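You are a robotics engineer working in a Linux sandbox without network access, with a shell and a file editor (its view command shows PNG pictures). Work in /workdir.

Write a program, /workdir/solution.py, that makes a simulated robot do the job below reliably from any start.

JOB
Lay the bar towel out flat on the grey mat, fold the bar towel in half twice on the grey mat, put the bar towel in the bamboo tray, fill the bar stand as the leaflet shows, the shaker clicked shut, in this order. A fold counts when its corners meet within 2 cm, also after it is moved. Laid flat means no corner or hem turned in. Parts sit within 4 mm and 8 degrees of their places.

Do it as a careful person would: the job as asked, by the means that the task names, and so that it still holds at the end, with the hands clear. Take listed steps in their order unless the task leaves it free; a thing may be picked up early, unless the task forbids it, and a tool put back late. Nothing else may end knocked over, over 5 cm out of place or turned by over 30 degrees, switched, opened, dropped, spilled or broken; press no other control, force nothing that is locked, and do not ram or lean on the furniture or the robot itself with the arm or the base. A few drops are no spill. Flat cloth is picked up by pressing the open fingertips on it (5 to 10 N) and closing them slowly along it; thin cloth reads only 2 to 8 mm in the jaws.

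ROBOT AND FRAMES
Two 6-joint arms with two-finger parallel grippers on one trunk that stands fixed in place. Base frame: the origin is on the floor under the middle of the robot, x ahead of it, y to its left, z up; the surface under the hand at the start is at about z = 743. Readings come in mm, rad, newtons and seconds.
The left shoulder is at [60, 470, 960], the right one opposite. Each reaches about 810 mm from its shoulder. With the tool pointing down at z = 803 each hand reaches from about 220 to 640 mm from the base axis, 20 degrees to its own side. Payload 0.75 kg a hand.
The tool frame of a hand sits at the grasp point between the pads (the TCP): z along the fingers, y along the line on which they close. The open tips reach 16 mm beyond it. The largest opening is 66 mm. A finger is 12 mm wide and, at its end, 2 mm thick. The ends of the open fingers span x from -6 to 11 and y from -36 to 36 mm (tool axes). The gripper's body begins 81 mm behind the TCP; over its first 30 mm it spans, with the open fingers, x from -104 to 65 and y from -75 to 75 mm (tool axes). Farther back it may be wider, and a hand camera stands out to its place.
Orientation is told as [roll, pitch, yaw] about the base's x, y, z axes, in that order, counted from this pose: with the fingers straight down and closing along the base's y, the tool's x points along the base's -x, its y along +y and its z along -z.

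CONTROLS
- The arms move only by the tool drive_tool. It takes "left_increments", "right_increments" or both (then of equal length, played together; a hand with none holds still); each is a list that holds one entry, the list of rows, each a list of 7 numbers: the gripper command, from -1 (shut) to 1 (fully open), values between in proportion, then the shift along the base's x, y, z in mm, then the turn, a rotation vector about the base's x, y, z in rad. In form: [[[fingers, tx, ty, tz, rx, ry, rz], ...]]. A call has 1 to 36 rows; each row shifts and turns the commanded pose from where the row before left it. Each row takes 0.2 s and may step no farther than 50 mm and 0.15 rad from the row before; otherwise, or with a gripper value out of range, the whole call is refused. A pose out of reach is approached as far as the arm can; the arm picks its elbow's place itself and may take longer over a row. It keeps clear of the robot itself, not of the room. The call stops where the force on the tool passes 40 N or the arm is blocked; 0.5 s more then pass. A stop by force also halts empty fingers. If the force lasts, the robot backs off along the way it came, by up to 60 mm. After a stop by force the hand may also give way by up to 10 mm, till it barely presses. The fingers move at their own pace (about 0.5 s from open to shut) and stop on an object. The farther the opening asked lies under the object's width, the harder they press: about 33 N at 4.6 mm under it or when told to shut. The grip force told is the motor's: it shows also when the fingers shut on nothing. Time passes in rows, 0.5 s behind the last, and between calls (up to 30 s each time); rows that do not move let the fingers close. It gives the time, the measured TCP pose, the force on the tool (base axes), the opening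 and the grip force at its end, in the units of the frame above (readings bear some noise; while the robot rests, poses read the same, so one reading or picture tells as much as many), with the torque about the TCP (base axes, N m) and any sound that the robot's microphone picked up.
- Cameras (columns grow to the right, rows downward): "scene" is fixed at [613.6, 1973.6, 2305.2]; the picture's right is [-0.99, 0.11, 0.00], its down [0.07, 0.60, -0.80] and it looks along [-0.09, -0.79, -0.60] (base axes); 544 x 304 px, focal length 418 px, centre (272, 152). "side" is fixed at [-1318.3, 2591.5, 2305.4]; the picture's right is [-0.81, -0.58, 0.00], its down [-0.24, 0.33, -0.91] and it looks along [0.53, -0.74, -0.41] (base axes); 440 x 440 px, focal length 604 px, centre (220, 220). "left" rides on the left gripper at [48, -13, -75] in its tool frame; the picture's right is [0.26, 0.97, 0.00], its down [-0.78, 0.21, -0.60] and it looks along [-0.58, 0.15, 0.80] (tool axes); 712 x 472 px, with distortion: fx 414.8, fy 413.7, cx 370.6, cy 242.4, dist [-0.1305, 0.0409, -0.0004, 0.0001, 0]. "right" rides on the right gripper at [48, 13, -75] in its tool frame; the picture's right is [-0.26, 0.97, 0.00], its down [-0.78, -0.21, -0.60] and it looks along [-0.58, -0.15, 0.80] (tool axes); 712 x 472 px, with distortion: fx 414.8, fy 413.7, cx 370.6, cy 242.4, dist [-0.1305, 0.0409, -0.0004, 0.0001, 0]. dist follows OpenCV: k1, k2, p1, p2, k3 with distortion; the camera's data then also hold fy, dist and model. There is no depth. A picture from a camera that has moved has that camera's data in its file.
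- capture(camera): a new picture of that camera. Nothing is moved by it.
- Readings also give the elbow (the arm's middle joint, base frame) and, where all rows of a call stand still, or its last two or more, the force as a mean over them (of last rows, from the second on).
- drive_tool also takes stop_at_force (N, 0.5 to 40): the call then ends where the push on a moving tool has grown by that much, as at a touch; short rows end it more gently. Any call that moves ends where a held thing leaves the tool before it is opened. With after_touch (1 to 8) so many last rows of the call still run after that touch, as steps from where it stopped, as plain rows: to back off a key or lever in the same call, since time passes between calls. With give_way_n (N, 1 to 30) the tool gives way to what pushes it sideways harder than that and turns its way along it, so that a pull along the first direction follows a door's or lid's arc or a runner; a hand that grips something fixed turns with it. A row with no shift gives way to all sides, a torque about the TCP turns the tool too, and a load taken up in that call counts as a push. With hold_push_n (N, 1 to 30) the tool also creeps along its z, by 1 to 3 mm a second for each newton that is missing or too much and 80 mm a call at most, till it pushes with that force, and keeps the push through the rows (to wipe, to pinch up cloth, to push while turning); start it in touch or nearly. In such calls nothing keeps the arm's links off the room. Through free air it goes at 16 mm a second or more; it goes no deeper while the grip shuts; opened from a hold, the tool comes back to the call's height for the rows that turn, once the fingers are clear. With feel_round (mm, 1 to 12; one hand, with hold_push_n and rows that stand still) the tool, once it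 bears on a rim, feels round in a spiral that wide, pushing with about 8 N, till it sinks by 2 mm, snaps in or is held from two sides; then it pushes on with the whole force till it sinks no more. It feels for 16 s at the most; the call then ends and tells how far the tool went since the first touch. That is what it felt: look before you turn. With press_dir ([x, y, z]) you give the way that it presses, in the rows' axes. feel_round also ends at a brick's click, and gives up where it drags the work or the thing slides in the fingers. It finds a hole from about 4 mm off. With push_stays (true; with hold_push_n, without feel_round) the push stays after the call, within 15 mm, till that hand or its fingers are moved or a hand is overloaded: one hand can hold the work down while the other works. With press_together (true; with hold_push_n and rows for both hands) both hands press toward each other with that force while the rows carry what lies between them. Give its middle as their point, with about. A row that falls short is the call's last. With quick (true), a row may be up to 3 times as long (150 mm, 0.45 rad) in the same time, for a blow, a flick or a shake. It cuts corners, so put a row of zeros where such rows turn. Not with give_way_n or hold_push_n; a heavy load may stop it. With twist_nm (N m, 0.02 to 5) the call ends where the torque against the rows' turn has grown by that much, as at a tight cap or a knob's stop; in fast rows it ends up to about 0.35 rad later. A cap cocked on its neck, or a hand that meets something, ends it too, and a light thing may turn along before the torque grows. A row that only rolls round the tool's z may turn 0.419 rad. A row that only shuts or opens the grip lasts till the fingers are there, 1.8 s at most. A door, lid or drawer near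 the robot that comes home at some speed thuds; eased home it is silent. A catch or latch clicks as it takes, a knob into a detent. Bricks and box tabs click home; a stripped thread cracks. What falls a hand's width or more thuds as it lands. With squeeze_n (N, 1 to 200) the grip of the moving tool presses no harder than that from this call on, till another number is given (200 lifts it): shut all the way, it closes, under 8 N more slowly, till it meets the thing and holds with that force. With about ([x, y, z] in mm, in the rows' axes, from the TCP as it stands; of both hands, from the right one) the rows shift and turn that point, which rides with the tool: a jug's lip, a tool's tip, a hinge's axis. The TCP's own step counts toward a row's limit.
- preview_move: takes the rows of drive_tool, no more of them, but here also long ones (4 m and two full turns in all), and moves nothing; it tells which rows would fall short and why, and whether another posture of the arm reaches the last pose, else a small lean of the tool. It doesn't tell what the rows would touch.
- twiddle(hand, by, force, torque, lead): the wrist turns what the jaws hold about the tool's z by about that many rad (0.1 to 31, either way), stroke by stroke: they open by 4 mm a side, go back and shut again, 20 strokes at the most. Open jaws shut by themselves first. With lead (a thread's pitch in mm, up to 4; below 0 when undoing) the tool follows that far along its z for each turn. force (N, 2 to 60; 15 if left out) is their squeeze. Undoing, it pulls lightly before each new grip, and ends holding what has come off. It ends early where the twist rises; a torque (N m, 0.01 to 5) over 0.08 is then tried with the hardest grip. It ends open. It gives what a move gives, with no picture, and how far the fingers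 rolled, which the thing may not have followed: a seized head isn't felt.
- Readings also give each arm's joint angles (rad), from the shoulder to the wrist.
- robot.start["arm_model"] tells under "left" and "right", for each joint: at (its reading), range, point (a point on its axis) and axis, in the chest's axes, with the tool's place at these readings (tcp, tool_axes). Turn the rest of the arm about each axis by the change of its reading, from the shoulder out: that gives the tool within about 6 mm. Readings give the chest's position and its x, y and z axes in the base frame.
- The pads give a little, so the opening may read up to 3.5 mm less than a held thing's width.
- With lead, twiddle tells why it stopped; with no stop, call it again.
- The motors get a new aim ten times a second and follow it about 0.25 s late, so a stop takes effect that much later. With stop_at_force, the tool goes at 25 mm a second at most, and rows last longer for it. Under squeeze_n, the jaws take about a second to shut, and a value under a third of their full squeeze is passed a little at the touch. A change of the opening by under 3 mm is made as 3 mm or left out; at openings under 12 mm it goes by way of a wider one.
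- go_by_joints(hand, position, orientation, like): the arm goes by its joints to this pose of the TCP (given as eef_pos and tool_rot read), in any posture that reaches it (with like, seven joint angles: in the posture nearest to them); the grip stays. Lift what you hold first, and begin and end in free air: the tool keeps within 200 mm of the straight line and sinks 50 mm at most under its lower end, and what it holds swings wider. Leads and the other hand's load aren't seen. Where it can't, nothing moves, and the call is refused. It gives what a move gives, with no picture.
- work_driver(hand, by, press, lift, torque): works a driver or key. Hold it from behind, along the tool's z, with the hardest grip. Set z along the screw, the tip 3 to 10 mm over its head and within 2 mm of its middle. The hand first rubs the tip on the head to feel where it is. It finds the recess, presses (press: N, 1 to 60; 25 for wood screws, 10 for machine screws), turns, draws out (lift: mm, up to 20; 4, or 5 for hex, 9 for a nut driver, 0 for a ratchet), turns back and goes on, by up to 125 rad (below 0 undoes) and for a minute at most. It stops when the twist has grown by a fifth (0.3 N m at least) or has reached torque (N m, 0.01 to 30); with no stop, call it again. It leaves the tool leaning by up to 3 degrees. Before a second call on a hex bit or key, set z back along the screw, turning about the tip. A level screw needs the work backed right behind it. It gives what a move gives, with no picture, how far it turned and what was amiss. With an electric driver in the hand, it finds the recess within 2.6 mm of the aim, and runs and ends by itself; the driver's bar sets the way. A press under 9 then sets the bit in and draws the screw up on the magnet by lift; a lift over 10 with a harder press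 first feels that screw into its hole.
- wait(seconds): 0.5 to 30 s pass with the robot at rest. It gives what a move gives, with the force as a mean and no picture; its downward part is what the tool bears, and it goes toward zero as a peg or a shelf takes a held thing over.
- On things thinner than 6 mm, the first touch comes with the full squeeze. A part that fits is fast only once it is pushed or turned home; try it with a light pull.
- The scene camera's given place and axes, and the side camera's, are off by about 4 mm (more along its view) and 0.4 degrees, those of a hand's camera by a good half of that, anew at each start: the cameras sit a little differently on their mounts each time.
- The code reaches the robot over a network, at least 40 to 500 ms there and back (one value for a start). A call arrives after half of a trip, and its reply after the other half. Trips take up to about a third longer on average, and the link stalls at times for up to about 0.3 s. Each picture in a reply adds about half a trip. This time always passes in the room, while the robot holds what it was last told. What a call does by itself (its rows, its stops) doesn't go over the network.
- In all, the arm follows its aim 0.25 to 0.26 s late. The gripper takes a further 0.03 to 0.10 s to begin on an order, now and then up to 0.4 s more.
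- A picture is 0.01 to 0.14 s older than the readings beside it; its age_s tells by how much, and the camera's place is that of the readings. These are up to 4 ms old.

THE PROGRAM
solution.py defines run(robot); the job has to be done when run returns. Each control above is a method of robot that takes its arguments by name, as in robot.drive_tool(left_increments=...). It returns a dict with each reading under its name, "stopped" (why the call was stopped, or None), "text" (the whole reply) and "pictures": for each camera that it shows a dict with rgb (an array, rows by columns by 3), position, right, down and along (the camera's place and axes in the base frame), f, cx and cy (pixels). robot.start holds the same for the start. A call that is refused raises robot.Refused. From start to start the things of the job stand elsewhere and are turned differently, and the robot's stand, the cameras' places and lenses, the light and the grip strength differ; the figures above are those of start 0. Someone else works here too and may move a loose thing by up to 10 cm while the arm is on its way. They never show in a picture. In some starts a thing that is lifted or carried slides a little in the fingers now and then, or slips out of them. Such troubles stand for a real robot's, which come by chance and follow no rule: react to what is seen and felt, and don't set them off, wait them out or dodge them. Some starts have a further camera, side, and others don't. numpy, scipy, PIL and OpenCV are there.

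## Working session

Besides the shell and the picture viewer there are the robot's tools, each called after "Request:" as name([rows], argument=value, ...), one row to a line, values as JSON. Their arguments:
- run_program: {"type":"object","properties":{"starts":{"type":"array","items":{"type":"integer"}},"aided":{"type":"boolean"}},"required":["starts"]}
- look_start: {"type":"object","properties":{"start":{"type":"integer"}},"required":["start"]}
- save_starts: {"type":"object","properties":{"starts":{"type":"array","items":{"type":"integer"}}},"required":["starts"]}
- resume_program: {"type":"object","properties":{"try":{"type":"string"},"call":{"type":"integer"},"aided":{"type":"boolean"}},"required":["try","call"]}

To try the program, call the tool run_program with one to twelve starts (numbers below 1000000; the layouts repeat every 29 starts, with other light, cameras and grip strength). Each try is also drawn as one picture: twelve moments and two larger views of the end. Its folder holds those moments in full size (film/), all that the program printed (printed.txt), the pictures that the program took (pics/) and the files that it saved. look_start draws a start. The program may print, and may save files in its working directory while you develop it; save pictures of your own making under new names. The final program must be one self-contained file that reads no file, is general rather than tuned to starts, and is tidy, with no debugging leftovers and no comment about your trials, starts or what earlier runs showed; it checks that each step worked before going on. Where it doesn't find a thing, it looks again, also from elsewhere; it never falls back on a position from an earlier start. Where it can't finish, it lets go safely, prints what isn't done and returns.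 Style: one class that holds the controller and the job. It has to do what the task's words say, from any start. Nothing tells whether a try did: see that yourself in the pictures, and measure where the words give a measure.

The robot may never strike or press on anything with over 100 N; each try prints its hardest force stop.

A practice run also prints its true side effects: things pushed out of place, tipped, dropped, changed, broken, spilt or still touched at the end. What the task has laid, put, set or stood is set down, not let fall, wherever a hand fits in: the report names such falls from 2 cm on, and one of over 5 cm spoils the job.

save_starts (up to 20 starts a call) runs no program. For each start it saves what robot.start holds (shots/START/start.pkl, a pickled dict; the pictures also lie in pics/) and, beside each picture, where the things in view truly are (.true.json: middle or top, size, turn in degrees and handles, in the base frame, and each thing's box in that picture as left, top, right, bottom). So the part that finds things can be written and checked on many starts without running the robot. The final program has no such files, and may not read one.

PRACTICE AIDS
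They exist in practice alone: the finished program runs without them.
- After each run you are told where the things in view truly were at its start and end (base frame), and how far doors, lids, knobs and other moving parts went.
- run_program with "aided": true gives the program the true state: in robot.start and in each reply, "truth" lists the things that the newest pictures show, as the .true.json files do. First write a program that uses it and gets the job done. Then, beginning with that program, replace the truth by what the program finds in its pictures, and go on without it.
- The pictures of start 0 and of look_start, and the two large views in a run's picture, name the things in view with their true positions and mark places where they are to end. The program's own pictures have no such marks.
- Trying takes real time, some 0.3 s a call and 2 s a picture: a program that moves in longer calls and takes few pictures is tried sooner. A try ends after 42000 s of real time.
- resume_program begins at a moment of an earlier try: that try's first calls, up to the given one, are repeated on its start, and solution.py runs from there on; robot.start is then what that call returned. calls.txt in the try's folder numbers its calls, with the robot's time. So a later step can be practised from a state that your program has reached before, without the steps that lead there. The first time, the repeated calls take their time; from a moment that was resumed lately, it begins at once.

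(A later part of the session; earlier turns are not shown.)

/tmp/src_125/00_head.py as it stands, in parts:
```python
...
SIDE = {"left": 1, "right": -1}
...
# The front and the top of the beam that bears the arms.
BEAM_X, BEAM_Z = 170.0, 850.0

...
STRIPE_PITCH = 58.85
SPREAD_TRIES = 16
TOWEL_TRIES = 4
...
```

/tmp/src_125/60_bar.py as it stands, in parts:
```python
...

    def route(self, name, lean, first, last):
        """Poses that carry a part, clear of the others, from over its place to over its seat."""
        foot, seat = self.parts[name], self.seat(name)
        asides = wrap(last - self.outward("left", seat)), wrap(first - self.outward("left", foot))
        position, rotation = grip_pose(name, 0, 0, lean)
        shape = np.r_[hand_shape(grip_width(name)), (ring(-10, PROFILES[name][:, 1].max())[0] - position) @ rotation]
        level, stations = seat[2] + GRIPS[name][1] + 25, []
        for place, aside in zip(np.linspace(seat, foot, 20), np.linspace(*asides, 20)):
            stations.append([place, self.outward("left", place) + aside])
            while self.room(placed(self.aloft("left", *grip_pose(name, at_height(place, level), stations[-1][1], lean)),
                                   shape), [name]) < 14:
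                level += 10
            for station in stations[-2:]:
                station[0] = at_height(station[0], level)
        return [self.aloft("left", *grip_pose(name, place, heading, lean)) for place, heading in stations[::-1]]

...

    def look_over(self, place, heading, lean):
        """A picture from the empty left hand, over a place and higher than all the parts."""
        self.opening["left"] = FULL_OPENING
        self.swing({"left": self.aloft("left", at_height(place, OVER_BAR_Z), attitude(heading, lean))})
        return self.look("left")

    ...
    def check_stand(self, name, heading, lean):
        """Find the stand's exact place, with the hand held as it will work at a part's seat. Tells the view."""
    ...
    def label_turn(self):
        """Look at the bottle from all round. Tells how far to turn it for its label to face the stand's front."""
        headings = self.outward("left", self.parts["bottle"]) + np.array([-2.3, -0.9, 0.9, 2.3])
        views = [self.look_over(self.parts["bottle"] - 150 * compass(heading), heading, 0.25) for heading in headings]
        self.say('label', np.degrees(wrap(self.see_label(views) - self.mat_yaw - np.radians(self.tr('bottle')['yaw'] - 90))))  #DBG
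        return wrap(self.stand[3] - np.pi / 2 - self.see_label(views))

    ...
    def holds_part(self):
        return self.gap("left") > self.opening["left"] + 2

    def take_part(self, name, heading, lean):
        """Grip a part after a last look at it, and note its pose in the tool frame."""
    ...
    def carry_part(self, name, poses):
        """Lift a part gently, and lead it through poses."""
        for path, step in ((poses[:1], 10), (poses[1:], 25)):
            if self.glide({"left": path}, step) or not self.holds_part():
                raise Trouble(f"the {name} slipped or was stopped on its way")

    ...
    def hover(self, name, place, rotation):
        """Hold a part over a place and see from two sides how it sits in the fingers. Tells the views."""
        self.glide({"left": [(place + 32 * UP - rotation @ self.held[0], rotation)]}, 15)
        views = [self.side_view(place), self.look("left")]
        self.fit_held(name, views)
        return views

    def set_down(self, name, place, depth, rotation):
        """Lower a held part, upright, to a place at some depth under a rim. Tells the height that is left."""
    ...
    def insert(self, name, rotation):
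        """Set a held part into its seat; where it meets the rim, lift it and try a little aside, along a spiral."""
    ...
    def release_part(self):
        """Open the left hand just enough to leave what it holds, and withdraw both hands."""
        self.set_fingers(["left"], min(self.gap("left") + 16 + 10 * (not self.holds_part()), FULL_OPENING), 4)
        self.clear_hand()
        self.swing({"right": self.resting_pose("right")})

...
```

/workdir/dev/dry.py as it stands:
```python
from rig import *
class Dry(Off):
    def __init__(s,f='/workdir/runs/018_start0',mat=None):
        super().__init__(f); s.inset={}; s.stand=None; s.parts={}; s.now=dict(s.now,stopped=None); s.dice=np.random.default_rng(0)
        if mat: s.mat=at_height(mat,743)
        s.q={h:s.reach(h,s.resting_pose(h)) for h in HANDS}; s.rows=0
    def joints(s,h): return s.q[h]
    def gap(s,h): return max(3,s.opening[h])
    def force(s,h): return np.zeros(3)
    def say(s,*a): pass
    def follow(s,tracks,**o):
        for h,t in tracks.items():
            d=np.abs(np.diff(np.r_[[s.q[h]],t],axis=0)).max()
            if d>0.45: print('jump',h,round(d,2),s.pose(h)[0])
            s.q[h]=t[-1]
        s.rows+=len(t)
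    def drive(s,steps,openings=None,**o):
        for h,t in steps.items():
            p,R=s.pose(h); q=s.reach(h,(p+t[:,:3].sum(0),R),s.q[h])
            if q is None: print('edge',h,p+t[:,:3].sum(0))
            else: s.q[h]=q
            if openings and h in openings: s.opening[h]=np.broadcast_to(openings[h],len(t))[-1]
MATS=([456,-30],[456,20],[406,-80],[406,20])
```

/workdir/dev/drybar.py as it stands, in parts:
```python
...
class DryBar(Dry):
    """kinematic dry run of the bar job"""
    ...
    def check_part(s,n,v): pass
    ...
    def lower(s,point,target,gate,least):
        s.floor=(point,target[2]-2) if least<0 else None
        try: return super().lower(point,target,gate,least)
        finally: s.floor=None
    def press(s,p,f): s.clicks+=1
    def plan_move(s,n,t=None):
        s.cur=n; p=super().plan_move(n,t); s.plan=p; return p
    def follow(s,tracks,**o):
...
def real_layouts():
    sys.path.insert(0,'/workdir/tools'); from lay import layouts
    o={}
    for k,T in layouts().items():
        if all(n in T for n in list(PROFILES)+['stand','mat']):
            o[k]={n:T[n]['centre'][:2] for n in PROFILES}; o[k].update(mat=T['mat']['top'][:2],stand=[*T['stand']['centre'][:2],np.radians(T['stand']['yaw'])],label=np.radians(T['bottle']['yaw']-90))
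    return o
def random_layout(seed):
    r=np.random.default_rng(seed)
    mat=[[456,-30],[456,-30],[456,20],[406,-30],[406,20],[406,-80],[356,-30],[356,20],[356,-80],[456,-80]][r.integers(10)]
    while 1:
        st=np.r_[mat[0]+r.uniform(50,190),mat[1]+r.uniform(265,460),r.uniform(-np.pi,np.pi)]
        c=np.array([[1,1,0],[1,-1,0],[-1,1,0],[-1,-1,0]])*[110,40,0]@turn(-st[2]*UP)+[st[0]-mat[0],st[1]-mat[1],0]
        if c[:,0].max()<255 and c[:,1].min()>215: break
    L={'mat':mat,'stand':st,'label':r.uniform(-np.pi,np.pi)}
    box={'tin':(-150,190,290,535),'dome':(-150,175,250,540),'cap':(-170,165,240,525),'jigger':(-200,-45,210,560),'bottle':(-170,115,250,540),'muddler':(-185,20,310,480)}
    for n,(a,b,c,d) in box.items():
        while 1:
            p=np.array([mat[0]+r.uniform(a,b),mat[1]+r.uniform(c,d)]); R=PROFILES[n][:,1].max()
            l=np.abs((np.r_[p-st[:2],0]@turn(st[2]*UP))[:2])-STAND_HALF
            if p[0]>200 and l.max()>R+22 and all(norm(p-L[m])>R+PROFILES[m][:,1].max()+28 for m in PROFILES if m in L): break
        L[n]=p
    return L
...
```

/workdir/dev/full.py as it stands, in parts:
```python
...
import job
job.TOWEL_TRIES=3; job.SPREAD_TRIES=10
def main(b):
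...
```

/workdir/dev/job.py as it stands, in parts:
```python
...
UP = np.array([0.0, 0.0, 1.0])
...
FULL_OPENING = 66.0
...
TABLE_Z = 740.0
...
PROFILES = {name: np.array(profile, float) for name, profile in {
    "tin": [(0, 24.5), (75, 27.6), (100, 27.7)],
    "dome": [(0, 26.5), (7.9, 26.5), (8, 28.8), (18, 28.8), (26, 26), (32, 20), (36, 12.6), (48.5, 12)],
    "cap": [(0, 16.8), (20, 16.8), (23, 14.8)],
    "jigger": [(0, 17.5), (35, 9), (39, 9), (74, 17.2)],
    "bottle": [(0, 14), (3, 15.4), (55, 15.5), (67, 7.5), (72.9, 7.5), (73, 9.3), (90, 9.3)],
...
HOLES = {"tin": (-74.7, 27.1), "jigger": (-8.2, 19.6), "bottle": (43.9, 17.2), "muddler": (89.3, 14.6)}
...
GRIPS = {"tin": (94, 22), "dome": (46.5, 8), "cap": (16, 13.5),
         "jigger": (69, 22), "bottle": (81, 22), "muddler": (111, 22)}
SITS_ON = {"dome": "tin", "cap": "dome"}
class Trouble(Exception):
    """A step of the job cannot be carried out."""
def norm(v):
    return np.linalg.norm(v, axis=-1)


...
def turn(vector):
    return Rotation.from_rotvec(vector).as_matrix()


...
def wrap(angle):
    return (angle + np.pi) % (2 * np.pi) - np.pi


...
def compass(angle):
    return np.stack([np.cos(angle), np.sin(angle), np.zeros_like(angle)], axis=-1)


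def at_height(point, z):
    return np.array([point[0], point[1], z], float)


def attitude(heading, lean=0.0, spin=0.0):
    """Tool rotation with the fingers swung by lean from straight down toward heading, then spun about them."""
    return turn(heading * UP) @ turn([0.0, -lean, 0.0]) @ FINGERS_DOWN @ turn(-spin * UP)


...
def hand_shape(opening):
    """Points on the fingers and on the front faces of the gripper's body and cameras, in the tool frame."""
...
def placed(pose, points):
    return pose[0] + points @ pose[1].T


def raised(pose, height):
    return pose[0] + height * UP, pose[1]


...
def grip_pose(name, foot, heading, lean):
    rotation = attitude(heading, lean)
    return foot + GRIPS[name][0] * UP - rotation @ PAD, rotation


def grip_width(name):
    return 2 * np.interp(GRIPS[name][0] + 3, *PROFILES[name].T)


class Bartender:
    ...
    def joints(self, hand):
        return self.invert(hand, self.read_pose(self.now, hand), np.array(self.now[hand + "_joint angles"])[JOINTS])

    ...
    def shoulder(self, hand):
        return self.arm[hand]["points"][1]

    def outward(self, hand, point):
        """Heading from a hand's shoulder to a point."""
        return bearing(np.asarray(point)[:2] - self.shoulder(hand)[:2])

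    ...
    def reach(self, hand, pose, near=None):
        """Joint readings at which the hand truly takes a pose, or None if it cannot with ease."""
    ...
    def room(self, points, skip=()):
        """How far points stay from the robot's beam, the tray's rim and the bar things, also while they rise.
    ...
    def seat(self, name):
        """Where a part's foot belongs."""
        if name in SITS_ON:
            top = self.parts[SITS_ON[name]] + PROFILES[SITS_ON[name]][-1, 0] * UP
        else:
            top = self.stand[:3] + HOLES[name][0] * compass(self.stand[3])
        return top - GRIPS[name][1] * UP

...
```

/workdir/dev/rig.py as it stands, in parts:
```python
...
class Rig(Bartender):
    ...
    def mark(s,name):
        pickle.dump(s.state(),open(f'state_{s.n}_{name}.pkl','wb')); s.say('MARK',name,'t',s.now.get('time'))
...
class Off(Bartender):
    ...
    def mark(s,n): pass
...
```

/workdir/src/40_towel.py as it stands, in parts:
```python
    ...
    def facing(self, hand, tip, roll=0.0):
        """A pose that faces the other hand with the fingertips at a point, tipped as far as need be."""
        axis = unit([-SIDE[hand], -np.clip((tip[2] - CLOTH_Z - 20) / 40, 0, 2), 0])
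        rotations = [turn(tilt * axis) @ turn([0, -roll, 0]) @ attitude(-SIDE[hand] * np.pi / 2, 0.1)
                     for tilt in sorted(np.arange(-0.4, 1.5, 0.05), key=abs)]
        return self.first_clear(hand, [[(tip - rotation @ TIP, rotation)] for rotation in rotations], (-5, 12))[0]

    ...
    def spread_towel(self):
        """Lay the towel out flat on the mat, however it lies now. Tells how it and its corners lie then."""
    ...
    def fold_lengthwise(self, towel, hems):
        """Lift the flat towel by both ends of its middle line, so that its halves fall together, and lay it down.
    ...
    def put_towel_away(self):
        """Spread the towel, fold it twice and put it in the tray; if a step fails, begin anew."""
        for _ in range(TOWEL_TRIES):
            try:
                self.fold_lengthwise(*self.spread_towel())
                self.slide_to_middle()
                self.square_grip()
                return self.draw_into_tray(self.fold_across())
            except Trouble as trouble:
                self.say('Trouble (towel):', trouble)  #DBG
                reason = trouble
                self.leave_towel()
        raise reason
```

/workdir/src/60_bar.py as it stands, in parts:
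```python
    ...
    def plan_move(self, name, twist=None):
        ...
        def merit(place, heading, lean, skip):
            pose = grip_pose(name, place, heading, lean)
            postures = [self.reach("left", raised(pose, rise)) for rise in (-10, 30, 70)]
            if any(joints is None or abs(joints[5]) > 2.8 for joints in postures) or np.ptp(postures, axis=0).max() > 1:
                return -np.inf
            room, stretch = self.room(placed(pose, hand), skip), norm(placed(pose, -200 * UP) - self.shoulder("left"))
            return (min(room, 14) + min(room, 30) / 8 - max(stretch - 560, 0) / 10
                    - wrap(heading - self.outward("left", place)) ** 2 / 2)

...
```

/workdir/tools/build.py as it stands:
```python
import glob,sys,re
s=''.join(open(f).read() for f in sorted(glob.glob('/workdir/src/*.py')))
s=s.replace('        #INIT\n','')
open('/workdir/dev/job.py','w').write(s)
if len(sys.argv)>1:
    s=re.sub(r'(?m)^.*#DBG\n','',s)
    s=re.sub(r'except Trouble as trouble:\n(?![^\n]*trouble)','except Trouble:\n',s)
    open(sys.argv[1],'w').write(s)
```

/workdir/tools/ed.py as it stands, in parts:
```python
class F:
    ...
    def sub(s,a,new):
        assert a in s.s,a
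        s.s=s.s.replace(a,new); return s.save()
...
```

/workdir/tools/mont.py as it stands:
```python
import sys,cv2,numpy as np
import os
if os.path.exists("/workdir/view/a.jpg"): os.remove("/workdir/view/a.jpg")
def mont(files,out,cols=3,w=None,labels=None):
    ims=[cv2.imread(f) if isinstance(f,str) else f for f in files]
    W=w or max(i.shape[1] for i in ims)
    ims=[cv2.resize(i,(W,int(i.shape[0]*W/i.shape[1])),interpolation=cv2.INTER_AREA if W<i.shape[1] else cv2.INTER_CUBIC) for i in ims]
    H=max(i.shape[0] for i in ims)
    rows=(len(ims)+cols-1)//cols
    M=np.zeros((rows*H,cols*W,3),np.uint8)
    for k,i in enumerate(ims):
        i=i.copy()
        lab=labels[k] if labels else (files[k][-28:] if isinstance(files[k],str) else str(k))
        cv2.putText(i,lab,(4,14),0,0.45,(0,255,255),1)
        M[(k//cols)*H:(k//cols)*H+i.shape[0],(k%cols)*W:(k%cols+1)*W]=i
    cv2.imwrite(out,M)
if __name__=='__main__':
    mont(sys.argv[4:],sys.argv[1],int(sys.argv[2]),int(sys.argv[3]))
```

```bash
cd /workdir && pkill -f drybar; python3 - <<'E'
import sys; sys.path.insert(0,'tools')
from ed import F
F('00_head.py').sub("BEAM_X, BEAM_Z = 170.0, 850.0","BEAM_X, BEAM_Z = 175.0, 836.0")
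F('60_bar.py').sub('''            if any(joints is None or abs(joints[5]) > 2.8 for joints in postures) or np.ptp(postures, axis=0).max() > 1:
                return -np.inf
''','''            if any(joints is None or abs(joints[5]) > 2.8 for joints in postures):
                return -np.inf
            # A leaning hand cannot pass through a straight wrist without a flip of the forearm.
            if np.ptp(postures, axis=0).max() > 1 or lean > 0 and postures[0][4] < 0.15:
                return -np.inf
''')
F('40_towel.py').sub('''        rotations = [turn(tilt * axis) @ turn([0, -roll, 0]) @ attitude(-SIDE[hand] * np.pi / 2, 0.1)
                     for tilt in sorted(np.arange(-0.4, 1.5, 0.05), key=abs)]''','''        rotations = [turn(tilt * axis) @ turn([0, less - roll, 0]) @ attitude(-SIDE[hand] * np.pi / 2, 0.1)
                     for less in (0.0, 0.1, 0.2) for tilt in sorted(np.arange(-0.4, 1.5, 0.05), key=abs)]''')
E
python3 tools/build.py; cd dev; python3 - <<'E'
s=open('drybar.py').read()
s=s.replace("        if c[:,0].max()<255 and c[:,1].min()>215: break","        if c[:,0].max()<255 and c[:,1].min()>215 and (seed<1000 or norm(st[:2]-74.7*compass(st[2])[:2]-[60,470])>590): break")
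s=s.replace("[r.integers(10)]","[r.integers(10 if seed<1000 else 3)]")
open('drybar.py','w').write(s)
E
(timeout 500 python3 drybar.py 1000 1050 > /tmp/db_b.txt 2>&1 &) ; python3 drybar.py real 23,25,27,28;  python3 drytowel.py 2 6 2>&1 | tail -30 | sed 's/the \(left\|right\) hand cannot get at the towel (take_side>take_edge>first_clear)/\1/g' | cut -c1-500; sleep 330; cat /tmp/db_b.txt | cut -c1-400
```

```text
28 [456.0, -30.0] (1, 'cap l lower beam 65') []
2 [356, -80] {'hem-1_14': (2, 'r', 'beam'), 'hem-1_52': (2, 'r', 'beam'), 'square': (6, 'r', '')} []
3 [356, -80] {'square': (-5, 'r', '')} [] FAIL hem-1_14: left FAIL hem-1_14: right FAIL hem-1_52: left FAIL hem-1_52: right
4 [356, 20] {} [] FAIL hem-1_14: left FAIL hem-1_14: right FAIL hem-1_52: left FAIL hem-1_52: right
5 [356, -30] {'slide': (1, 'r', ''), 'square': (4, 'r', '')} [] FAIL hem-1_14: left FAIL hem-1_14: right FAIL hem-1_52: left FAIL hem-1_52: right
1025 [456, 20] (13, 'jigger l lower beam 363') [] FAIL cap the cap does not click shut close_cap plan [0.4, 5.59, 0.0] q [0.07, 0.66, 1.05, -0.02, 1.06, 0.06]
1031 [456, 20] (1, 'cap l lower beam 134') []
```

```bash
cd /workdir/dev && python3 - <<'E'
from drybar import *
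b=DryBar(real_layouts()[28],28)
for n in('tin','dome'): b.parts[n]=b.seat(n)
H=hand_shape(grip_width('cap')+16)
print('   ',' '.join(f'{h:4d}' for h in range(-180,180,10)))
for lean in np.arange(0,.75,.1):
    o=[]
    for h in np.radians(np.arange(-180,180,10)):
        P=grip_pose('cap',b.parts['cap'],h,lean); q=b.reach('left',raised(P,-10))
        o.append(f"{b.room(placed(P,H),['cap']):3.0f}"+('x' if q is None or abs(q[5])>2.8 else '-' if q[4]<0.15 else ' '))
    P=grip_pose('cap',b.seat('cap'),-0.3,lean)
    print(round(lean,1),' '.join(o),round(norm(placed(P,-200*UP)-b.shoulder('left'))),b.reach('left',raised(P,70)) is not None)
print(np.degrees(b.plan_move('cap')))
E
```

```text
    -180 -170 -160 -150 -140 -130 -120 -110 -100  -90  -80  -70  -60  -50  -40  -30  -20  -10    0   10   20   30   40   50   60   70   80   90  100  110  120  130  140  150  160  170
0.0   2x  -0   -4    2    6    3   -9   -7   -4   -6   -9    1    6    4   -2   -0    1    1    1    0   -2   -4    5   -3   -6   -6   -6   -7   -7    7    6   -2   -5    0x   2x   3x 640 False
0.1  -4x  -5x  -4   -5    1   -5   -8   -7   -6   -5   -4    0    1   -3   -4   -1    2    3    3    2   -2    2   11    6   -6   -7   -6   -6   -6   -1    8    4   -7   -6x  -3x  -3x 620 False
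0.2  -6x  -5x  -4   -8   -4   -4   -6   -7   -6   -5   -5   -3   -2   -8   -3   -1    2-   4-   3-   1    2    7    7    7    1   -5   -5   -6   -9   -6    0    4   -7x  -6x  -6x  -6x 599 False
0.3  -6x  -5x  -4x  -7  -10   -6   -7   -5   -4   -7   -6   -3   -5   -8   -6   -1-   2-   4-   4-   0-   1   -1   -1   -1   -1   -2   -4   -7  -10   -5   -7   -0   -7x  -6x  -6x  -6x 578 True
0.4  -6x  -5x  -4x  -9   -9   -8   -9   -5   -4   -7   -6   -5   -4   -8-  -6-  -1-   2-   3-   4-  -1-  -4-  -4   -7   -7   -7   -7   -7   -8   -8   -4   -5   -7x  -7x  -6x  -6x  -6x 557 True
0.5  -6x  -5x  -6x -10x  -8   -9  -10   -5   -5   -4   -3   -6   -7- -10-  -5-  -1-   3-   4-   5-  -1-  -8-  -8-  -9  -10  -10  -10   -9   -8   -8   -5   -7   -9x  -7x  -6x  -6x  -6x 537 True
0.6  -6x  -6x  -6x -10x -12x  -8   -8   -7   -7   -5   -3   -8x  -9- -12-  -6-  -1-   2-   5-   7-  -1- -11- -10- -10  -10  -10  -10  -10  -10  -11   -5   -8  -10x -10x  -7x  -6x  -6x 517 True
0.7  -7x  -6x  -7x -10x -12x -13x  -6   -8   -7   -6x  -3x -13x -10- -12-  -6-  -1-   2-   5-   7-  -1- -11- -11- -10x -10x -10  -10  -10  -11  -11   -6   -7x  -8x  -9x -10x  -9x  -7x 499 True
[ 17.2  20.  340. ]
```

```bash
cd /workdir && ls runs/125_start21/pics | grep png | sort -n | sed -n 36,80p | tr '\n' ' '; echo; ls runs/125_start28/pics | grep png | sort -n | sed -n 36,80p | tr '\n' ' '; sed -n 195,275p src/60_bar.py
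```

```text
080_left.png 081_right.png 083_right.png 086_right.png 106_left.png 108_left.png 123_right.png 125_right.png 140_left.png 141_right.png 143_left.png 145_right.png 147_left.png 150_right.png 178_left.png 182_left.png 190_left.png 191_right.png 195_right.png 197_right.png 208_right.png 210_right.png 213_right.png 216_left.png 218_left.png 220_left.png 222_left.png 225_left.png 227_left.png 243_right.png 244_left.png 262_left.png 265_left.png 267_left.png 282_right.png 283_left.png 297_left.png 299_left.png 314_right.png 315_left.png 339_left.png 342_left.png 356_right.png 357_left.png 375_left.png 
082_right.png 084_right.png 087_right.png 104_left.png 106_left.png 122_right.png 124_right.png 139_left.png 140_right.png 142_left.png 145_right.png 147_left.png 149_right.png 151_left.png 162_left.png 171_right.png 186_left.png 187_right.png 189_left.png 191_right.png 194_left.png 196_right.png 222_left.png 227_left.png 235_left.png 236_right.png 239_right.png 241_right.png 252_right.png 254_right.png 257_right.png 260_left.png 262_left.png 264_left.png 266_left.png 269_left.png 271_left.png 286_right.png 287_left.png 305_left.png 307_left.png 310_left.png 325_right.png 326_left.png 341_left.png         self.clear_hand()
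        if not done:
            raise Trouble("the cap does not click shut")

    def hover(self, name, place, rotation):
        """Hold a part over a place and see from two sides how it sits in the fingers. Tells the views."""
        self.glide({"left": [(place + 32 * UP - rotation @ self.held[0], rotation)]}, 15)
        views = [self.side_view(place), self.look("left")]
        self.fit_held(name, views)
        return views

    def set_down(self, name, place, depth, rotation):
        """Lower a held part, upright, to a place at some depth under a rim. Tells the height that is left."""
        tilt = np.cross(rotation @ self.held[1][:, 2], UP)
        plain, upright = ((place - way @ self.held[0], way) for way in (rotation, turn(tilt) @ rotation))
        tilted = name != "cap" or norm(tilt) > 0.1
        pose = upright if tilted and self.in_reach("left", upright, (-5, depth + 20)) else plain
        self.glide({"left": [raised(pose, depth + 20)]}, 15)
        return self.lower(self.held[0], place, depth, -12)

    def insert(self, name, rotation):
        """Set a held part into its seat; where it meets the rim, lift it and try a little aside, along a spiral."""
        depth, self.clicks = GRIPS[name][1], 0
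        for attempt in range(9):
            views = self.hover(name, self.seat(name) + depth * UP, rotation)
            if name == "cap":
                foot, quality = self.fit_part(views, "dome", self.parts["dome"], 3)
                self.say('refit', foot - self.parts["dome"], quality, self.off("dome", foot))  #DBG
                if quality > GOOD_FIT:
                    self.parts["dome"] = foot
            aside = np.sqrt(attempt) * compass(self.stand[3] + 2.4 * (attempt - 1))
            height = self.set_down(name, self.seat(name) + aside, depth, rotation)
            self.say('height', 0, height, self.clicks)  #DBG
            if not self.holds_part():
                break
            if height < 6 and (name != "dome" or self.click_home(self.held[0])):
                return
        raise Trouble(f"the {name} did not go into its place")

    def put_back(self, name, route):
        """Carry a held part back along its route, and stand it where it was taken."""
        nearest = np.argmin([norm((pose[0] - self.pose("left")[0])[:2]) for pose in route])
        if nearest:
            self.carry_part(name, route[nearest::-1])
        self.hover(name, self.parts[name], route[0][1])
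        self.set_down(name, self.parts[name], 0, route[0][1])

    def move_part(self, name):
        """Bring a part to its seat, and see that it is there. If it does not go in, it is put back."""
        lean, first, last = self.plan_move(name, self.label_turn() if name == "bottle" else None)
        view = self.check_stand(name, last, lean)
        if name in SITS_ON:
            self.check_part(SITS_ON[name], view)
        self.take_part(name, first, lean)
        self.mark('held' + name)  #DBG
        route = self.route(name, lean, first, last)
        try:
            self.carry_part(name, route)
            self.insert(name, attitude(last, lean))
        except Trouble:
            if self.holds_part():
                self.put_back(name, route)
            raise
        self.release_part()
        self.parts[name] = self.seat(name)
        if name in HOLES:
            self.check_part(name, self.check_stand(name, last, lean))
            if norm((self.parts[name] - self.seat(name))[:2]) > 10:
                raise Trouble(f"the {name} does not sit in its hole")
        elif not self.clicks:
            self.close_cap(last, lean)
        self.seated.append(name)

    def clear_hand(self):
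        """Raise the left hand over all the parts."""
        position, rotation = self.pose("left")
        if position[2] < OVER_BAR_Z - 10:
            self.glide({"left": [self.aloft("left", at_height(position, OVER_BAR_Z), rotation)]}, 15)

    def release_part(self):
        """Open the left hand just enough to leave what it holds, and withdraw both hands."""
```

```bash
cd /workdir && python3 - <<'E'
import sys,glob,cv2,numpy as np; sys.path[:0]=['tools']
from mont import mont
ims=[];L=[]
for r,ns in (('21',(143,145,147,150,178,182,190,191,210,213)),('28',(189,191,194,196,222,227,235,236,254,257))):
    for n in ns:
        f=glob.glob(f'runs/125_start{r}/pics/{n:03d}_*.png')[0]
        ims.append(cv2.imread(f)[::-1,::-1][90:470,150:560].copy()); L.append(f'{r}:{n}')
mont(ims,'view/a.jpg',5,380,L)
E
```

```text
(no output)
```

View /workdir/view/a.jpg

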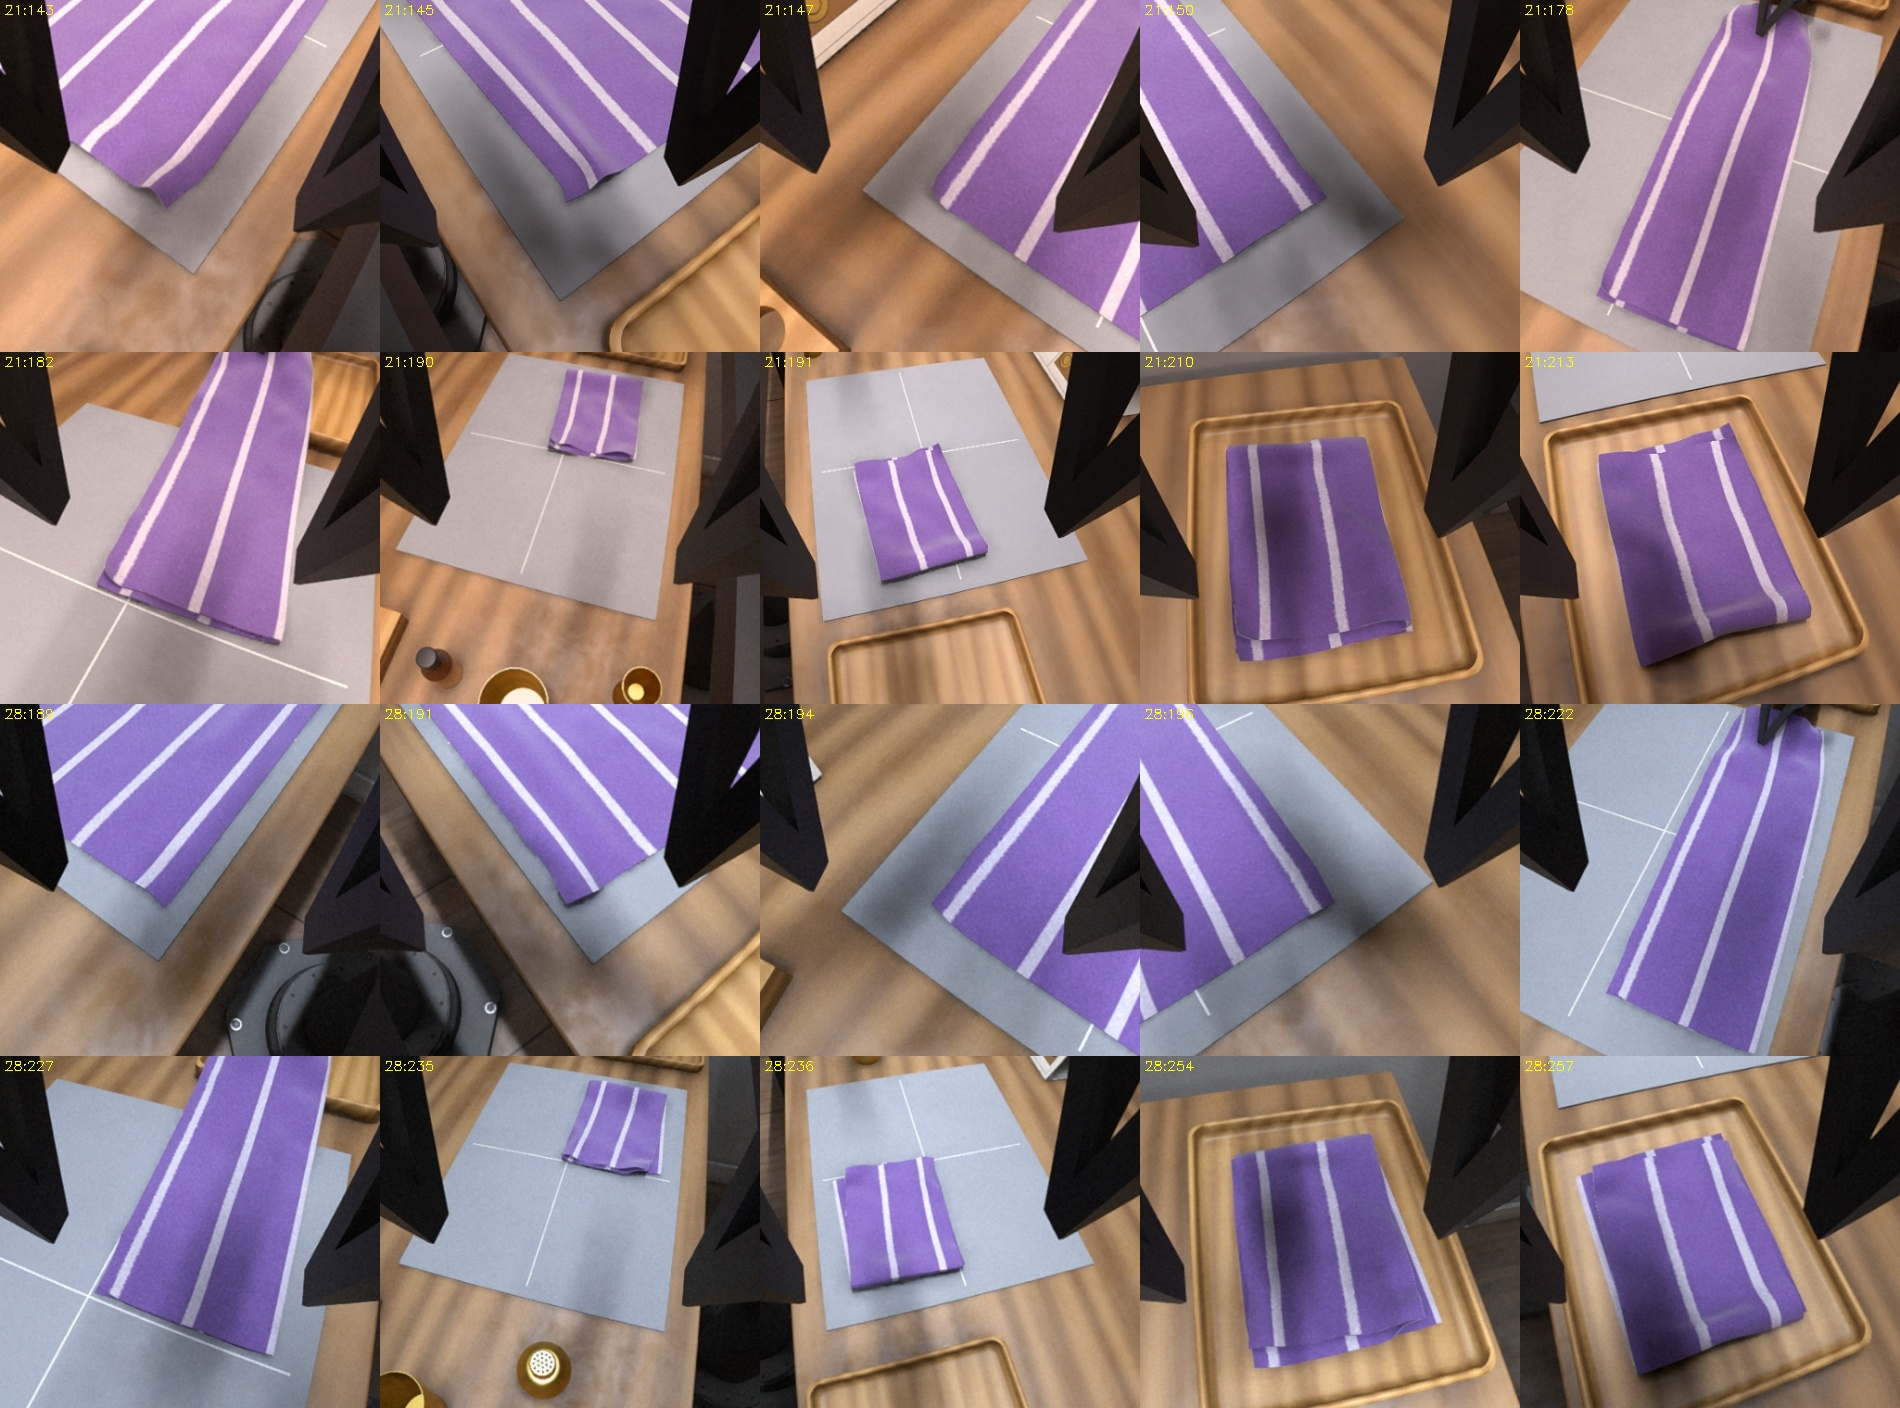

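```bash
cd /workdir && cat tools/layers.py; python3 tools/layers.py '12[14]_*' | cut -c1-200
```

```text
# layers.py GLOB.. : corners by layer (1 bottom..4 top) relative to layer 2, after fold 2 and in the tray
import sys,re,glob,numpy as np
A=[]
for d in sorted(sum((glob.glob('/workdir/runs/'+g) for g in sys.argv[1:]),[])):
    L=open(d+'/out.txt').read().split('\n')
    def T(i):
        l=next(x for x in L[i:] if 'TRUE' in x); return np.array(eval(l[l.index('[['):l.index(']]')+2]),float)
    def S(i): return next((x.split('short')[1].replace(' ','') for x in L[i:i+8] if 'short [' in x),'[]')
    for i,l in enumerate(L):
        if 'TRUE' in l: tt=T(i)
        if 'MARK flat' in l: m=tt.mean(0); idx=[int(((tt-m)@[a,b,0]).argmax()) for a,b in((-1,1),(1,1),(1,-1),(-1,-1))]
        if 'MARK f1' in l: t=T(i)[idx]; sh=(t[1,1]-t[0,1],t[2,1]-t[3,1])
        if 'MARK f2' in l: t2=T(i)[idx]; s2=S(i)
        if 'pinch' in l: g=l.split(':')[-1].strip(' }')
        if 'MARK tray' in l:
            t3=T(i)[idx]; yaw=float(L[i+1].split()[-1]); c,s=np.cos(yaw),np.sin(yaw); r=(t3-t3[1])@[[c,-s,0],[s,c,0],[0,0,1]]; q=t2-t2[1]
            D=lambda t,k:np.linalg.norm(t[:,None,:k]-t[None,:,:k],axis=-1).max()
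            f=lambda r:' '.join('%3d,%3d'%tuple(np.round(r[k,:2])) for k in(0,2,3))
            print('%-7s sh%3d%3d | %s d%2d %-7s| g%-4s %s z%2d d%2d/%2d %s'%(d[15:].replace('start',''),*sh,f(q),D(t2,2),s2,g,f(r),r[3,2],D(t3,2),D(t3,3),S(i)))
            A.append(np.r_[q[[0,2,3],:2].ravel(),r[[0,2,3],:2].ravel()])
A=np.array(A); np.set_printoptions(precision=1,suppress=True,linewidth=200); print(np.median(A,0)); print(1.48*np.median(abs(A-np.median(A,0)),0))
21_215  sh -3 -1 |  -2,  7   0, 13   2,  3 d13 [-1,6] | g3.7    1,  2  -1,  8   1, -2 z 3 d10/10 [-1,4]
21_216  sh  3  1 |   0,  1   5,  7   6,  1 d 8 [-1,4] | g3.8    0,  0   6,  4  10, -6 z 3 d11/12 [-2,7]
21_217  sh  1  1 |   1,  2   8,  4   9,  1 d 9 [-1,2] | g9.0    2,  0   8,  0   9, -4 z 6 d 9/11 [-1,0]
21_218  sh  3  2 |   0,  0   6,  4   8,  2 d 8 [-1,4] | g11.0   0, -1   6,  0   8, -2 z 3 d 8/10 [-2,2]
21_219  sh  4  2 |  -1,  1  -1, 14   0,  8 d14 [-2,7] | g7.0    0, -2  -3,  8   0, -2 z 4 d10/10 [-2,6]
21_220  sh  6  2 |  -3, -2  -1, 15  -1, 11 d17 [-2,7] | g4.8   -2, -2  -2,  7   1, -3 z 4 d10/10 [-3,4]
21_221  sh  3  2 |   0,  0   1, 11   1,  7 d11 [0,4]  | g3.5    0, -2   1,  6   3, -6 z 4 d12/12 [-4,6]
21_222  sh -5 -1 |   0,  6   6, 16   5, 10 d17 [-3,4] | g3.1    1,  2   5,  7  10, -6 z 9 d13/16 [-6,6]
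21_232  sh  2  0 |   2, -1   9, 12  10,  8 d15 [-4,5] | g3.2    0, -1   4,  5   8, -3 z 2 d 8/ 8 [-7,4]
21_233  sh  3  3 |   2,  0   4,  5   4,  2 d 6 [-3,4] | g4.3    2,  0   5,  3   5,  0 z 2 d 5/ 5 [-4,2]
21_234  sh  5  1 |  -2, -1   7,  8   8,  5 d12 [-2,4] | g7.1    0, -4   6,  2   7, -5 z 3 d 8/ 9 [-1,4]
21_235  sh  4 -1 |  -1,  1  -3, 11  -2,  7 d11 [0,3]  | g10.0  -1, -1  -3,  7   0, -6 z 3 d13/13 [-2,7]
24_267  sh  3  2 |  -1,  1   2, 14   3,  8 d14 [-4,6] | g8.3   -1, -1   1,  6   6, -9 z 4 d15/15 [-5,12]
24_268  sh -4  0 |  -1,  3  -4, 14  -6, 12 d14 [0,2]  | g6.5    0,  0  -6, 10   0, -3 z 3 d13/14 [-4,10]
24_269  sh  2  4 |  -2,  1  -3, 10  -3,  5 d10 [-2,5] | g3.9   -1, -1  -2,  7  -4,  1 z 5 d 8/ 9 [-1,4]
24_270  sh 11  9 |  -1, -8 -21,-12  -4, -7 d24 [-7,10]| g4.4    0, -6 -11, -7   4, -4 z-1 d15/15 [-8,0]
24_271  sh -2  3 |  -1,  1  -3,  9  -4,  5 d 9 [-1,2] | g5.8    1, -2  -3,  0  -5, -1 z 3 d 6/ 7 [2,-1]
24_272  sh  2  0 |  -2,  2  -1, 14   1,  8 d14 [-4,6] | g8.6    0, -1  -1,  7   4, -8 z 3 d15/15 [-5,10]
24_273  sh  3  2 |   2, -1  -1, 12  -1,  6 d13 [-5,0] | g5.9    1, -2  -2,  8  -2,  0 z10 d10/15 [-1,0]
24_274  sh  3  0 |   2, -1   7,  8   7,  5 d10 [-4,3] | g3.3    2, -1   7,  3   5,  1 z 2 d 7/ 7 [-1,0]
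24_275  sh -3  3 |  -2,  3   0,  5   3,-11 d16 [-3,12]| g12.6  -1,  2   1, -2   2, -7 z 6 d 9/11 [-5,3]
24_276  sh  6  2 |  -3, -3  -2,  6   1,  2 d 9 [-3,4] | g7.8   -3, -2  -2,  3   4,-11 z 5 d15/15 [-7,7]
24_277  sh  3 -1 |  -5,  1  -6, 13  -5,  4 d14 [-1,6] | g7.9   -3, -1  -7,  8   3,-11 z 3 d21/22 [-9,15]
24_277  sh -2 -1 |  -1,  4  -4,  9  -4,  2 d 9 [-2,4] | g3.7    0,  1  -3,  7   0, -6 z 6 d13/15 [-4,6]
24_278  sh  2  1 |  -1,  2  -3,  8  -3,  0 d 8 [-1,2] | g8.5    0, -1  -2,  2  -3,  0 z 3 d 3/ 5 [1,1]
[-1.   1.  -1.  10.   1.   5.   0.  -1.  -0.8  6.   3.4 -3.7]
[1.5 1.5 4.4 4.4 5.9 4.4 1.4 1.5 3.3 3.2 5.2 3.5]
```

```bash
cd /workdir && python3 - <<'E'
import sys; sys.path.insert(0,'tools')
from ed import F
f=F('60_bar.py')
f.sub('''    def route(self, name, lean, first, last):
        """Poses that carry a part, clear of the others, from over its place to over its seat."""
        foot, seat = self.parts[name], self.seat(name)
        asides = wrap(last - self.outward("left", seat)), wrap(first - self.outward("left", foot))''','''    def free_place(self, name):
        """The place among the bar things that leaves most room around a part."""
        places = [np.array([x, self.mat[1] + y, TABLE_Z]) for x in range(300, 521, 20) for y in range(270, 531, 20)]
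        return max(places, key=lambda place: self.room(place[None], [name]))

    def grip_room(self, name, place, heading, lean):
        """How far the open hand stays from the things around a part that stands at a place."""
        hand = placed(grip_pose(name, place, heading, lean), hand_shape(min(grip_width(name) + 16, FULL_OPENING)))
        return self.room(hand, [name] + [under for under, foot in self.parts.items() if norm((foot - place)[:2]) < 10])

    def route(self, name, goal, lean, first, last):
        """Poses that carry a part, clear of the others, from over its place to over a goal."""
        foot = self.parts[name]
        asides = wrap(last - self.outward("left", goal)), wrap(first - self.outward("left", foot))''')
f=F('60_bar.py')
f.sub('''        level, stations = seat[2] + GRIPS[name][1] + 25, []
        for place, aside in zip(np.linspace(seat, foot, 20), np.linspace(*asides, 20)):''','''        level, stations = goal[2] + GRIPS[name][1] + 25, []
        for place, aside in zip(np.linspace(goal, foot, 20), np.linspace(*asides, 20)):''')
s=open('src/60_bar.py').read()
a=s.index('    def plan_move'); b=s.index('    def look_over')
s=s[:a]+'''    def plan_move(self, name, goal, twist=None):
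        """The lean and the two headings of a grip that best clears the other parts; it may have to turn the part."""
        def merit(place, heading, lean):
            pose = grip_pose(name, place, heading, lean)
            postures = [self.reach("left", raised(pose, rise)) for rise in (-10, 30, 70)]
            if any(joints is None or abs(joints[5]) > 2.8 for joints in postures):
                return -np.inf
            # A leaning hand cannot pass through a straight wrist without a flip of the forearm.
            if np.ptp(postures, axis=0).max() > 1 or lean > 0 and postures[0][4] < 0.15:
                return -np.inf
            room = self.grip_room(name, place, heading, lean)
            stretch = norm(placed(pose, -200 * UP) - self.shoulder("left"))
            return (min(room, 14) + min(room, 30) / 8 - max(stretch - 560, 0) / 10
                    - wrap(heading - self.outward("left", place)) ** 2 / 2)

        plans = []
        headings = np.radians(np.arange(0, 360, 6))
        for lean in np.arange(0.0, 0.75, 0.1):
            taking = np.array([merit(self.parts[name], heading - (twist or 0), lean) for heading in headings])
            for i, heading in enumerate(headings):
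                first = taking.argmax() if twist is None else i
                total = taking[first] + merit(goal, heading, lean) - 8 * lean
                plans.append((total, lean, headings[first] - (twist or 0), heading))
        total, *plan = max(plans)
        self.say('plan', name, total, np.degrees(plan))  #DBG
        if total == -np.inf:
            raise Trouble(f"the {name} cannot be brought to its place")
        return plan

'''+s[b:]
a=s.index('    def put_back'); b=s.index('        if name in HOLES:\n            self.check_part(name, self.check_stand')
s=s[:a]+'''    def stand_part(self, name, place, rotation):
        """Stand a held part on the table."""
        self.hover(name, place, rotation)
        self.set_down(name, place, 0, rotation)

    def bring_part(self, name, lean, first, last, place=None):
        """Bring a part to its seat, or to a place on the table. If that fails, it is put back where it stood."""
        self.take_part(name, first, lean)
        self.mark('held' + name)  #DBG
        route = self.route(name, self.seat(name) if place is None else place, lean, first, last)
        try:
            self.carry_part(name, route)
            if place is None:
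                self.insert(name, attitude(last, lean))
            else:
                self.stand_part(name, place, attitude(last, lean))
        except Trouble:
            if self.holds_part():
                nearest = np.argmin([norm((pose[0] - self.pose("left")[0])[:2]) for pose in route])
                if nearest:
                    self.carry_part(name, route[nearest::-1])
                self.stand_part(name, self.parts[name], attitude(first, lean))
            raise
        self.release_part()
        self.parts[name] = self.seat(name) if place is None else place

    def prepare_move(self, name):
        """Plan a part's way to its seat. If that grip would graze a neighbour, first bring the part to a free place."""
        def plan():
            return self.plan_move(name, self.seat(name), self.label_turn() if name == "bottle" else None)

        def room(lean, first, _):
            return self.grip_room(name, self.parts[name], first, lean)

        direct = plan()
        if room(*direct) < 8:
            place = self.free_place(name)
            detour = self.plan_move(name, place)
            self.say('detour', room(*direct), room(*detour), place)  #DBG
            if room(*detour) > room(*direct) + 3:
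                self.bring_part(name, *detour, place)
                return plan()
        return direct

    def move_part(self, name):
        """Bring a part to its seat, and see that it is there."""
        lean, first, last = self.prepare_move(name)
        view = self.check_stand(name, last, lean)
        if name in SITS_ON:
            self.check_part(SITS_ON[name], view)
        self.bring_part(name, lean, first, last)
'''+s[b:]
open('src/60_bar.py','w').write(s)
s=open('dev/drybar.py').read()
s=s.replace("def plan_move(s,n,t=None):\n        s.cur=n; p=super().plan_move(n,t); s.plan=p; return p","def plan_move(s,n,g,t=None):\n        s.cur=n; p=super().plan_move(n,g,t); s.plan=p; return p\n    def stand_part(s,n,*a): s.log.append('aside '+n); super().stand_part(n,*a)")
s=s.replace("(point,target[2]-2)","(point,target[2]+1)").replace(">R+PROFILES[m][:,1].max()+28",">R+PROFILES[m][:,1].max()+26")
open('dev/drybar.py','w').write(s)
E
python3 tools/build.py; cd dev; (timeout 550 python3 drybar.py 100 160 > /tmp/db_a.txt 2>&1 &); time timeout 550 python3 drybar.py real; cat /tmp/db_a.txt
```

```text
28 [456.0, -30.0] (10, 'cap l lower beam 80') ['aside cap']
106 [406, -80] (5, 'cap l lower beam 5') []
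real	8m1.790s
user	7m55.517s
sys	0m0.149s
```

```bash
cd /workdir/dev && cat /tmp/db_a.txt; pkill -f drybar; cat > /tmp/near.py <<'E'
import sys; sys.path.insert(0,'/workdir/dev')
from drybar import *
L=real_layouts()[23]
for n in sys.argv[1].split(','):
  for p in ((200,230),(200,350),(200,470),(200,560),(230,470)):
    b=DryBar(L,1); b.parts={m:b.parts[m] for m in (n,)}
    if n=='cap': b.parts['tin']=b.seat('tin'); b.parts['dome']=b.seat('dome')
    if n=='dome': b.parts['tin']=b.seat('tin')
    b.parts[n]=at_height(np.array(p)+[10*(n in('tin','dome')),0],740)
    try: b.move_part(n); o=''
    except Trouble as e: o=f"FAIL {e} {'>'.join([f.name for f in traceback.extract_tb(e.__traceback__)][2:])}"
    print(n,p,b.worst,b.log,np.degrees(getattr(b,'plan',[0])).round(),o,flush=True)
E
python3 /tmp/near.py cap,dome,tin > /tmp/n1.txt & python3 /tmp/near.py bottle,jigger,muddler; wait; cat /tmp/n1.txt
```

```text
106 [406, -80] (5, 'cap l lower beam 5') []
bottle (200, 230) (12, 'bottle l lower beam 12') [] [  0. 357. 306.] 
bottle (200, 350) (12, 'bottle l lower beam 12') [] [  0. 357. 306.] 
bottle (200, 470) (12, 'bottle l lower beam 12') [] [  0. 363. 312.] 
bottle (200, 560) (12, 'bottle l lower beam 12') [] [  0. 363. 312.] 
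bottle (230, 470) (31, 'bottle l lower beam 31') [] [  0. 369. 318.] 
jigger (200, 230) (15, 'jigger l lower beam 15') [] [ 17. 180. 342.] 
jigger (200, 350) (15, 'jigger l lower beam 15') [] [ 17. 180. 342.] 
jigger (200, 470) (9, 'jigger l lower beam 9') [] [  0.   0. 342.] 
jigger (200, 560) (9, 'jigger l lower beam 9') [] [  0.   0. 342.] 
jigger (230, 470) (31, 'jigger l lower beam 31') [] [  0.   0. 342.] 
muddler (200, 230) (18, 'muddler l lower beam 18') [] [  0.   0. 324.] 
muddler (200, 350) (18, 'muddler l lower beam 18') [] [  0.   0. 324.] 
muddler (200, 470) (18, 'muddler l lower beam 18') [] [  0.   0. 324.] 
muddler (200, 560) (18, 'muddler l lower beam 18') [] [  0.   0. 324.] 
muddler (230, 470) (42, 'muddler l lower beam 42') [] [  0.   0. 324.] 
cap (200, 230) (17, 'cap l carry_part beam 17') [] [ 23. 180. 348.] 
cap (200, 350) (5, 'cap l lower beam 5') [] [ 11. 180.  42.] 
cap (200, 470) (-2, 'cap l lower beam -2') [] [0. 0. 6.] 
cap (200, 560) (-2, 'cap l lower beam -2') [] [0. 0. 6.] 
cap (230, 470) (8, 'cap l lower beam 8') [] [  0.  90. 348.] 
dome (200, 230) (17, 'dome l lower beam 17') [] [ 11. 180. 348.] 
dome (200, 350) (11, 'dome l lower beam 11') [] [  0.   0. 348.] 
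dome (200, 470) (11, 'dome l lower beam 11') [] [  0.   0. 348.] 
dome (200, 560) (11, 'dome l lower beam 11') [] [  0.   0. 348.] 
dome (230, 470) (31, 'dome l lower beam 31') [] [  0.   0. 348.] 
tin (200, 230) (24, 'tin l lower beam 24') [] [  0.   0. 348.] 
tin (200, 350) (24, 'tin l lower beam 24') [] [  0.   0. 348.] 
tin (200, 470) (24, 'tin l lower beam 24') [] [  0.   0. 348.] 
tin (200, 560) (24, 'tin l lower beam 24') [] [  0.   0. 348.] 
tin (230, 470) (46, 'tin l lower beam 46') [] [  0.   0. 348.] 
```

```bash
cd /workdir && grep -n "def put_towel_away" -A16 src/40_towel.py; python3 - <<'E'
import sys; sys.path.insert(0,'tools')
from ed import F
F('40_towel.py').sub('''            try:
                self.fold_lengthwise(*self.spread_towel())''','''            towel, hems = self.spread_towel()
            try:
                self.fold_lengthwise(towel, hems)''')
F('00_head.py').sub("SPREAD_TRIES = 16","SPREAD_TRIES = 24")
E
python3 tools/build.py; sed -i 's/job.TOWEL_TRIES=3; job.SPREAD_TRIES=10/job.TOWEL_TRIES=2; job.SPREAD_TRIES=6/' dev/full.py; cp dev/full.py solution.py
```

```text
481:    def put_towel_away(self):
482-        """Spread the towel, fold it twice and put it in the tray; if a step fails, begin anew."""
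483-        for _ in range(TOWEL_TRIES):
484-            try:
485-                self.fold_lengthwise(*self.spread_towel())
486-                self.slide_to_middle()
487-                self.square_grip()
488-                return self.draw_into_tray(self.fold_across())
489-            except Trouble as trouble:
490-                self.say('Trouble (towel):', trouble)  #DBG
491-                reason = trouble
492-                self.leave_towel()
493-        raise reason
```

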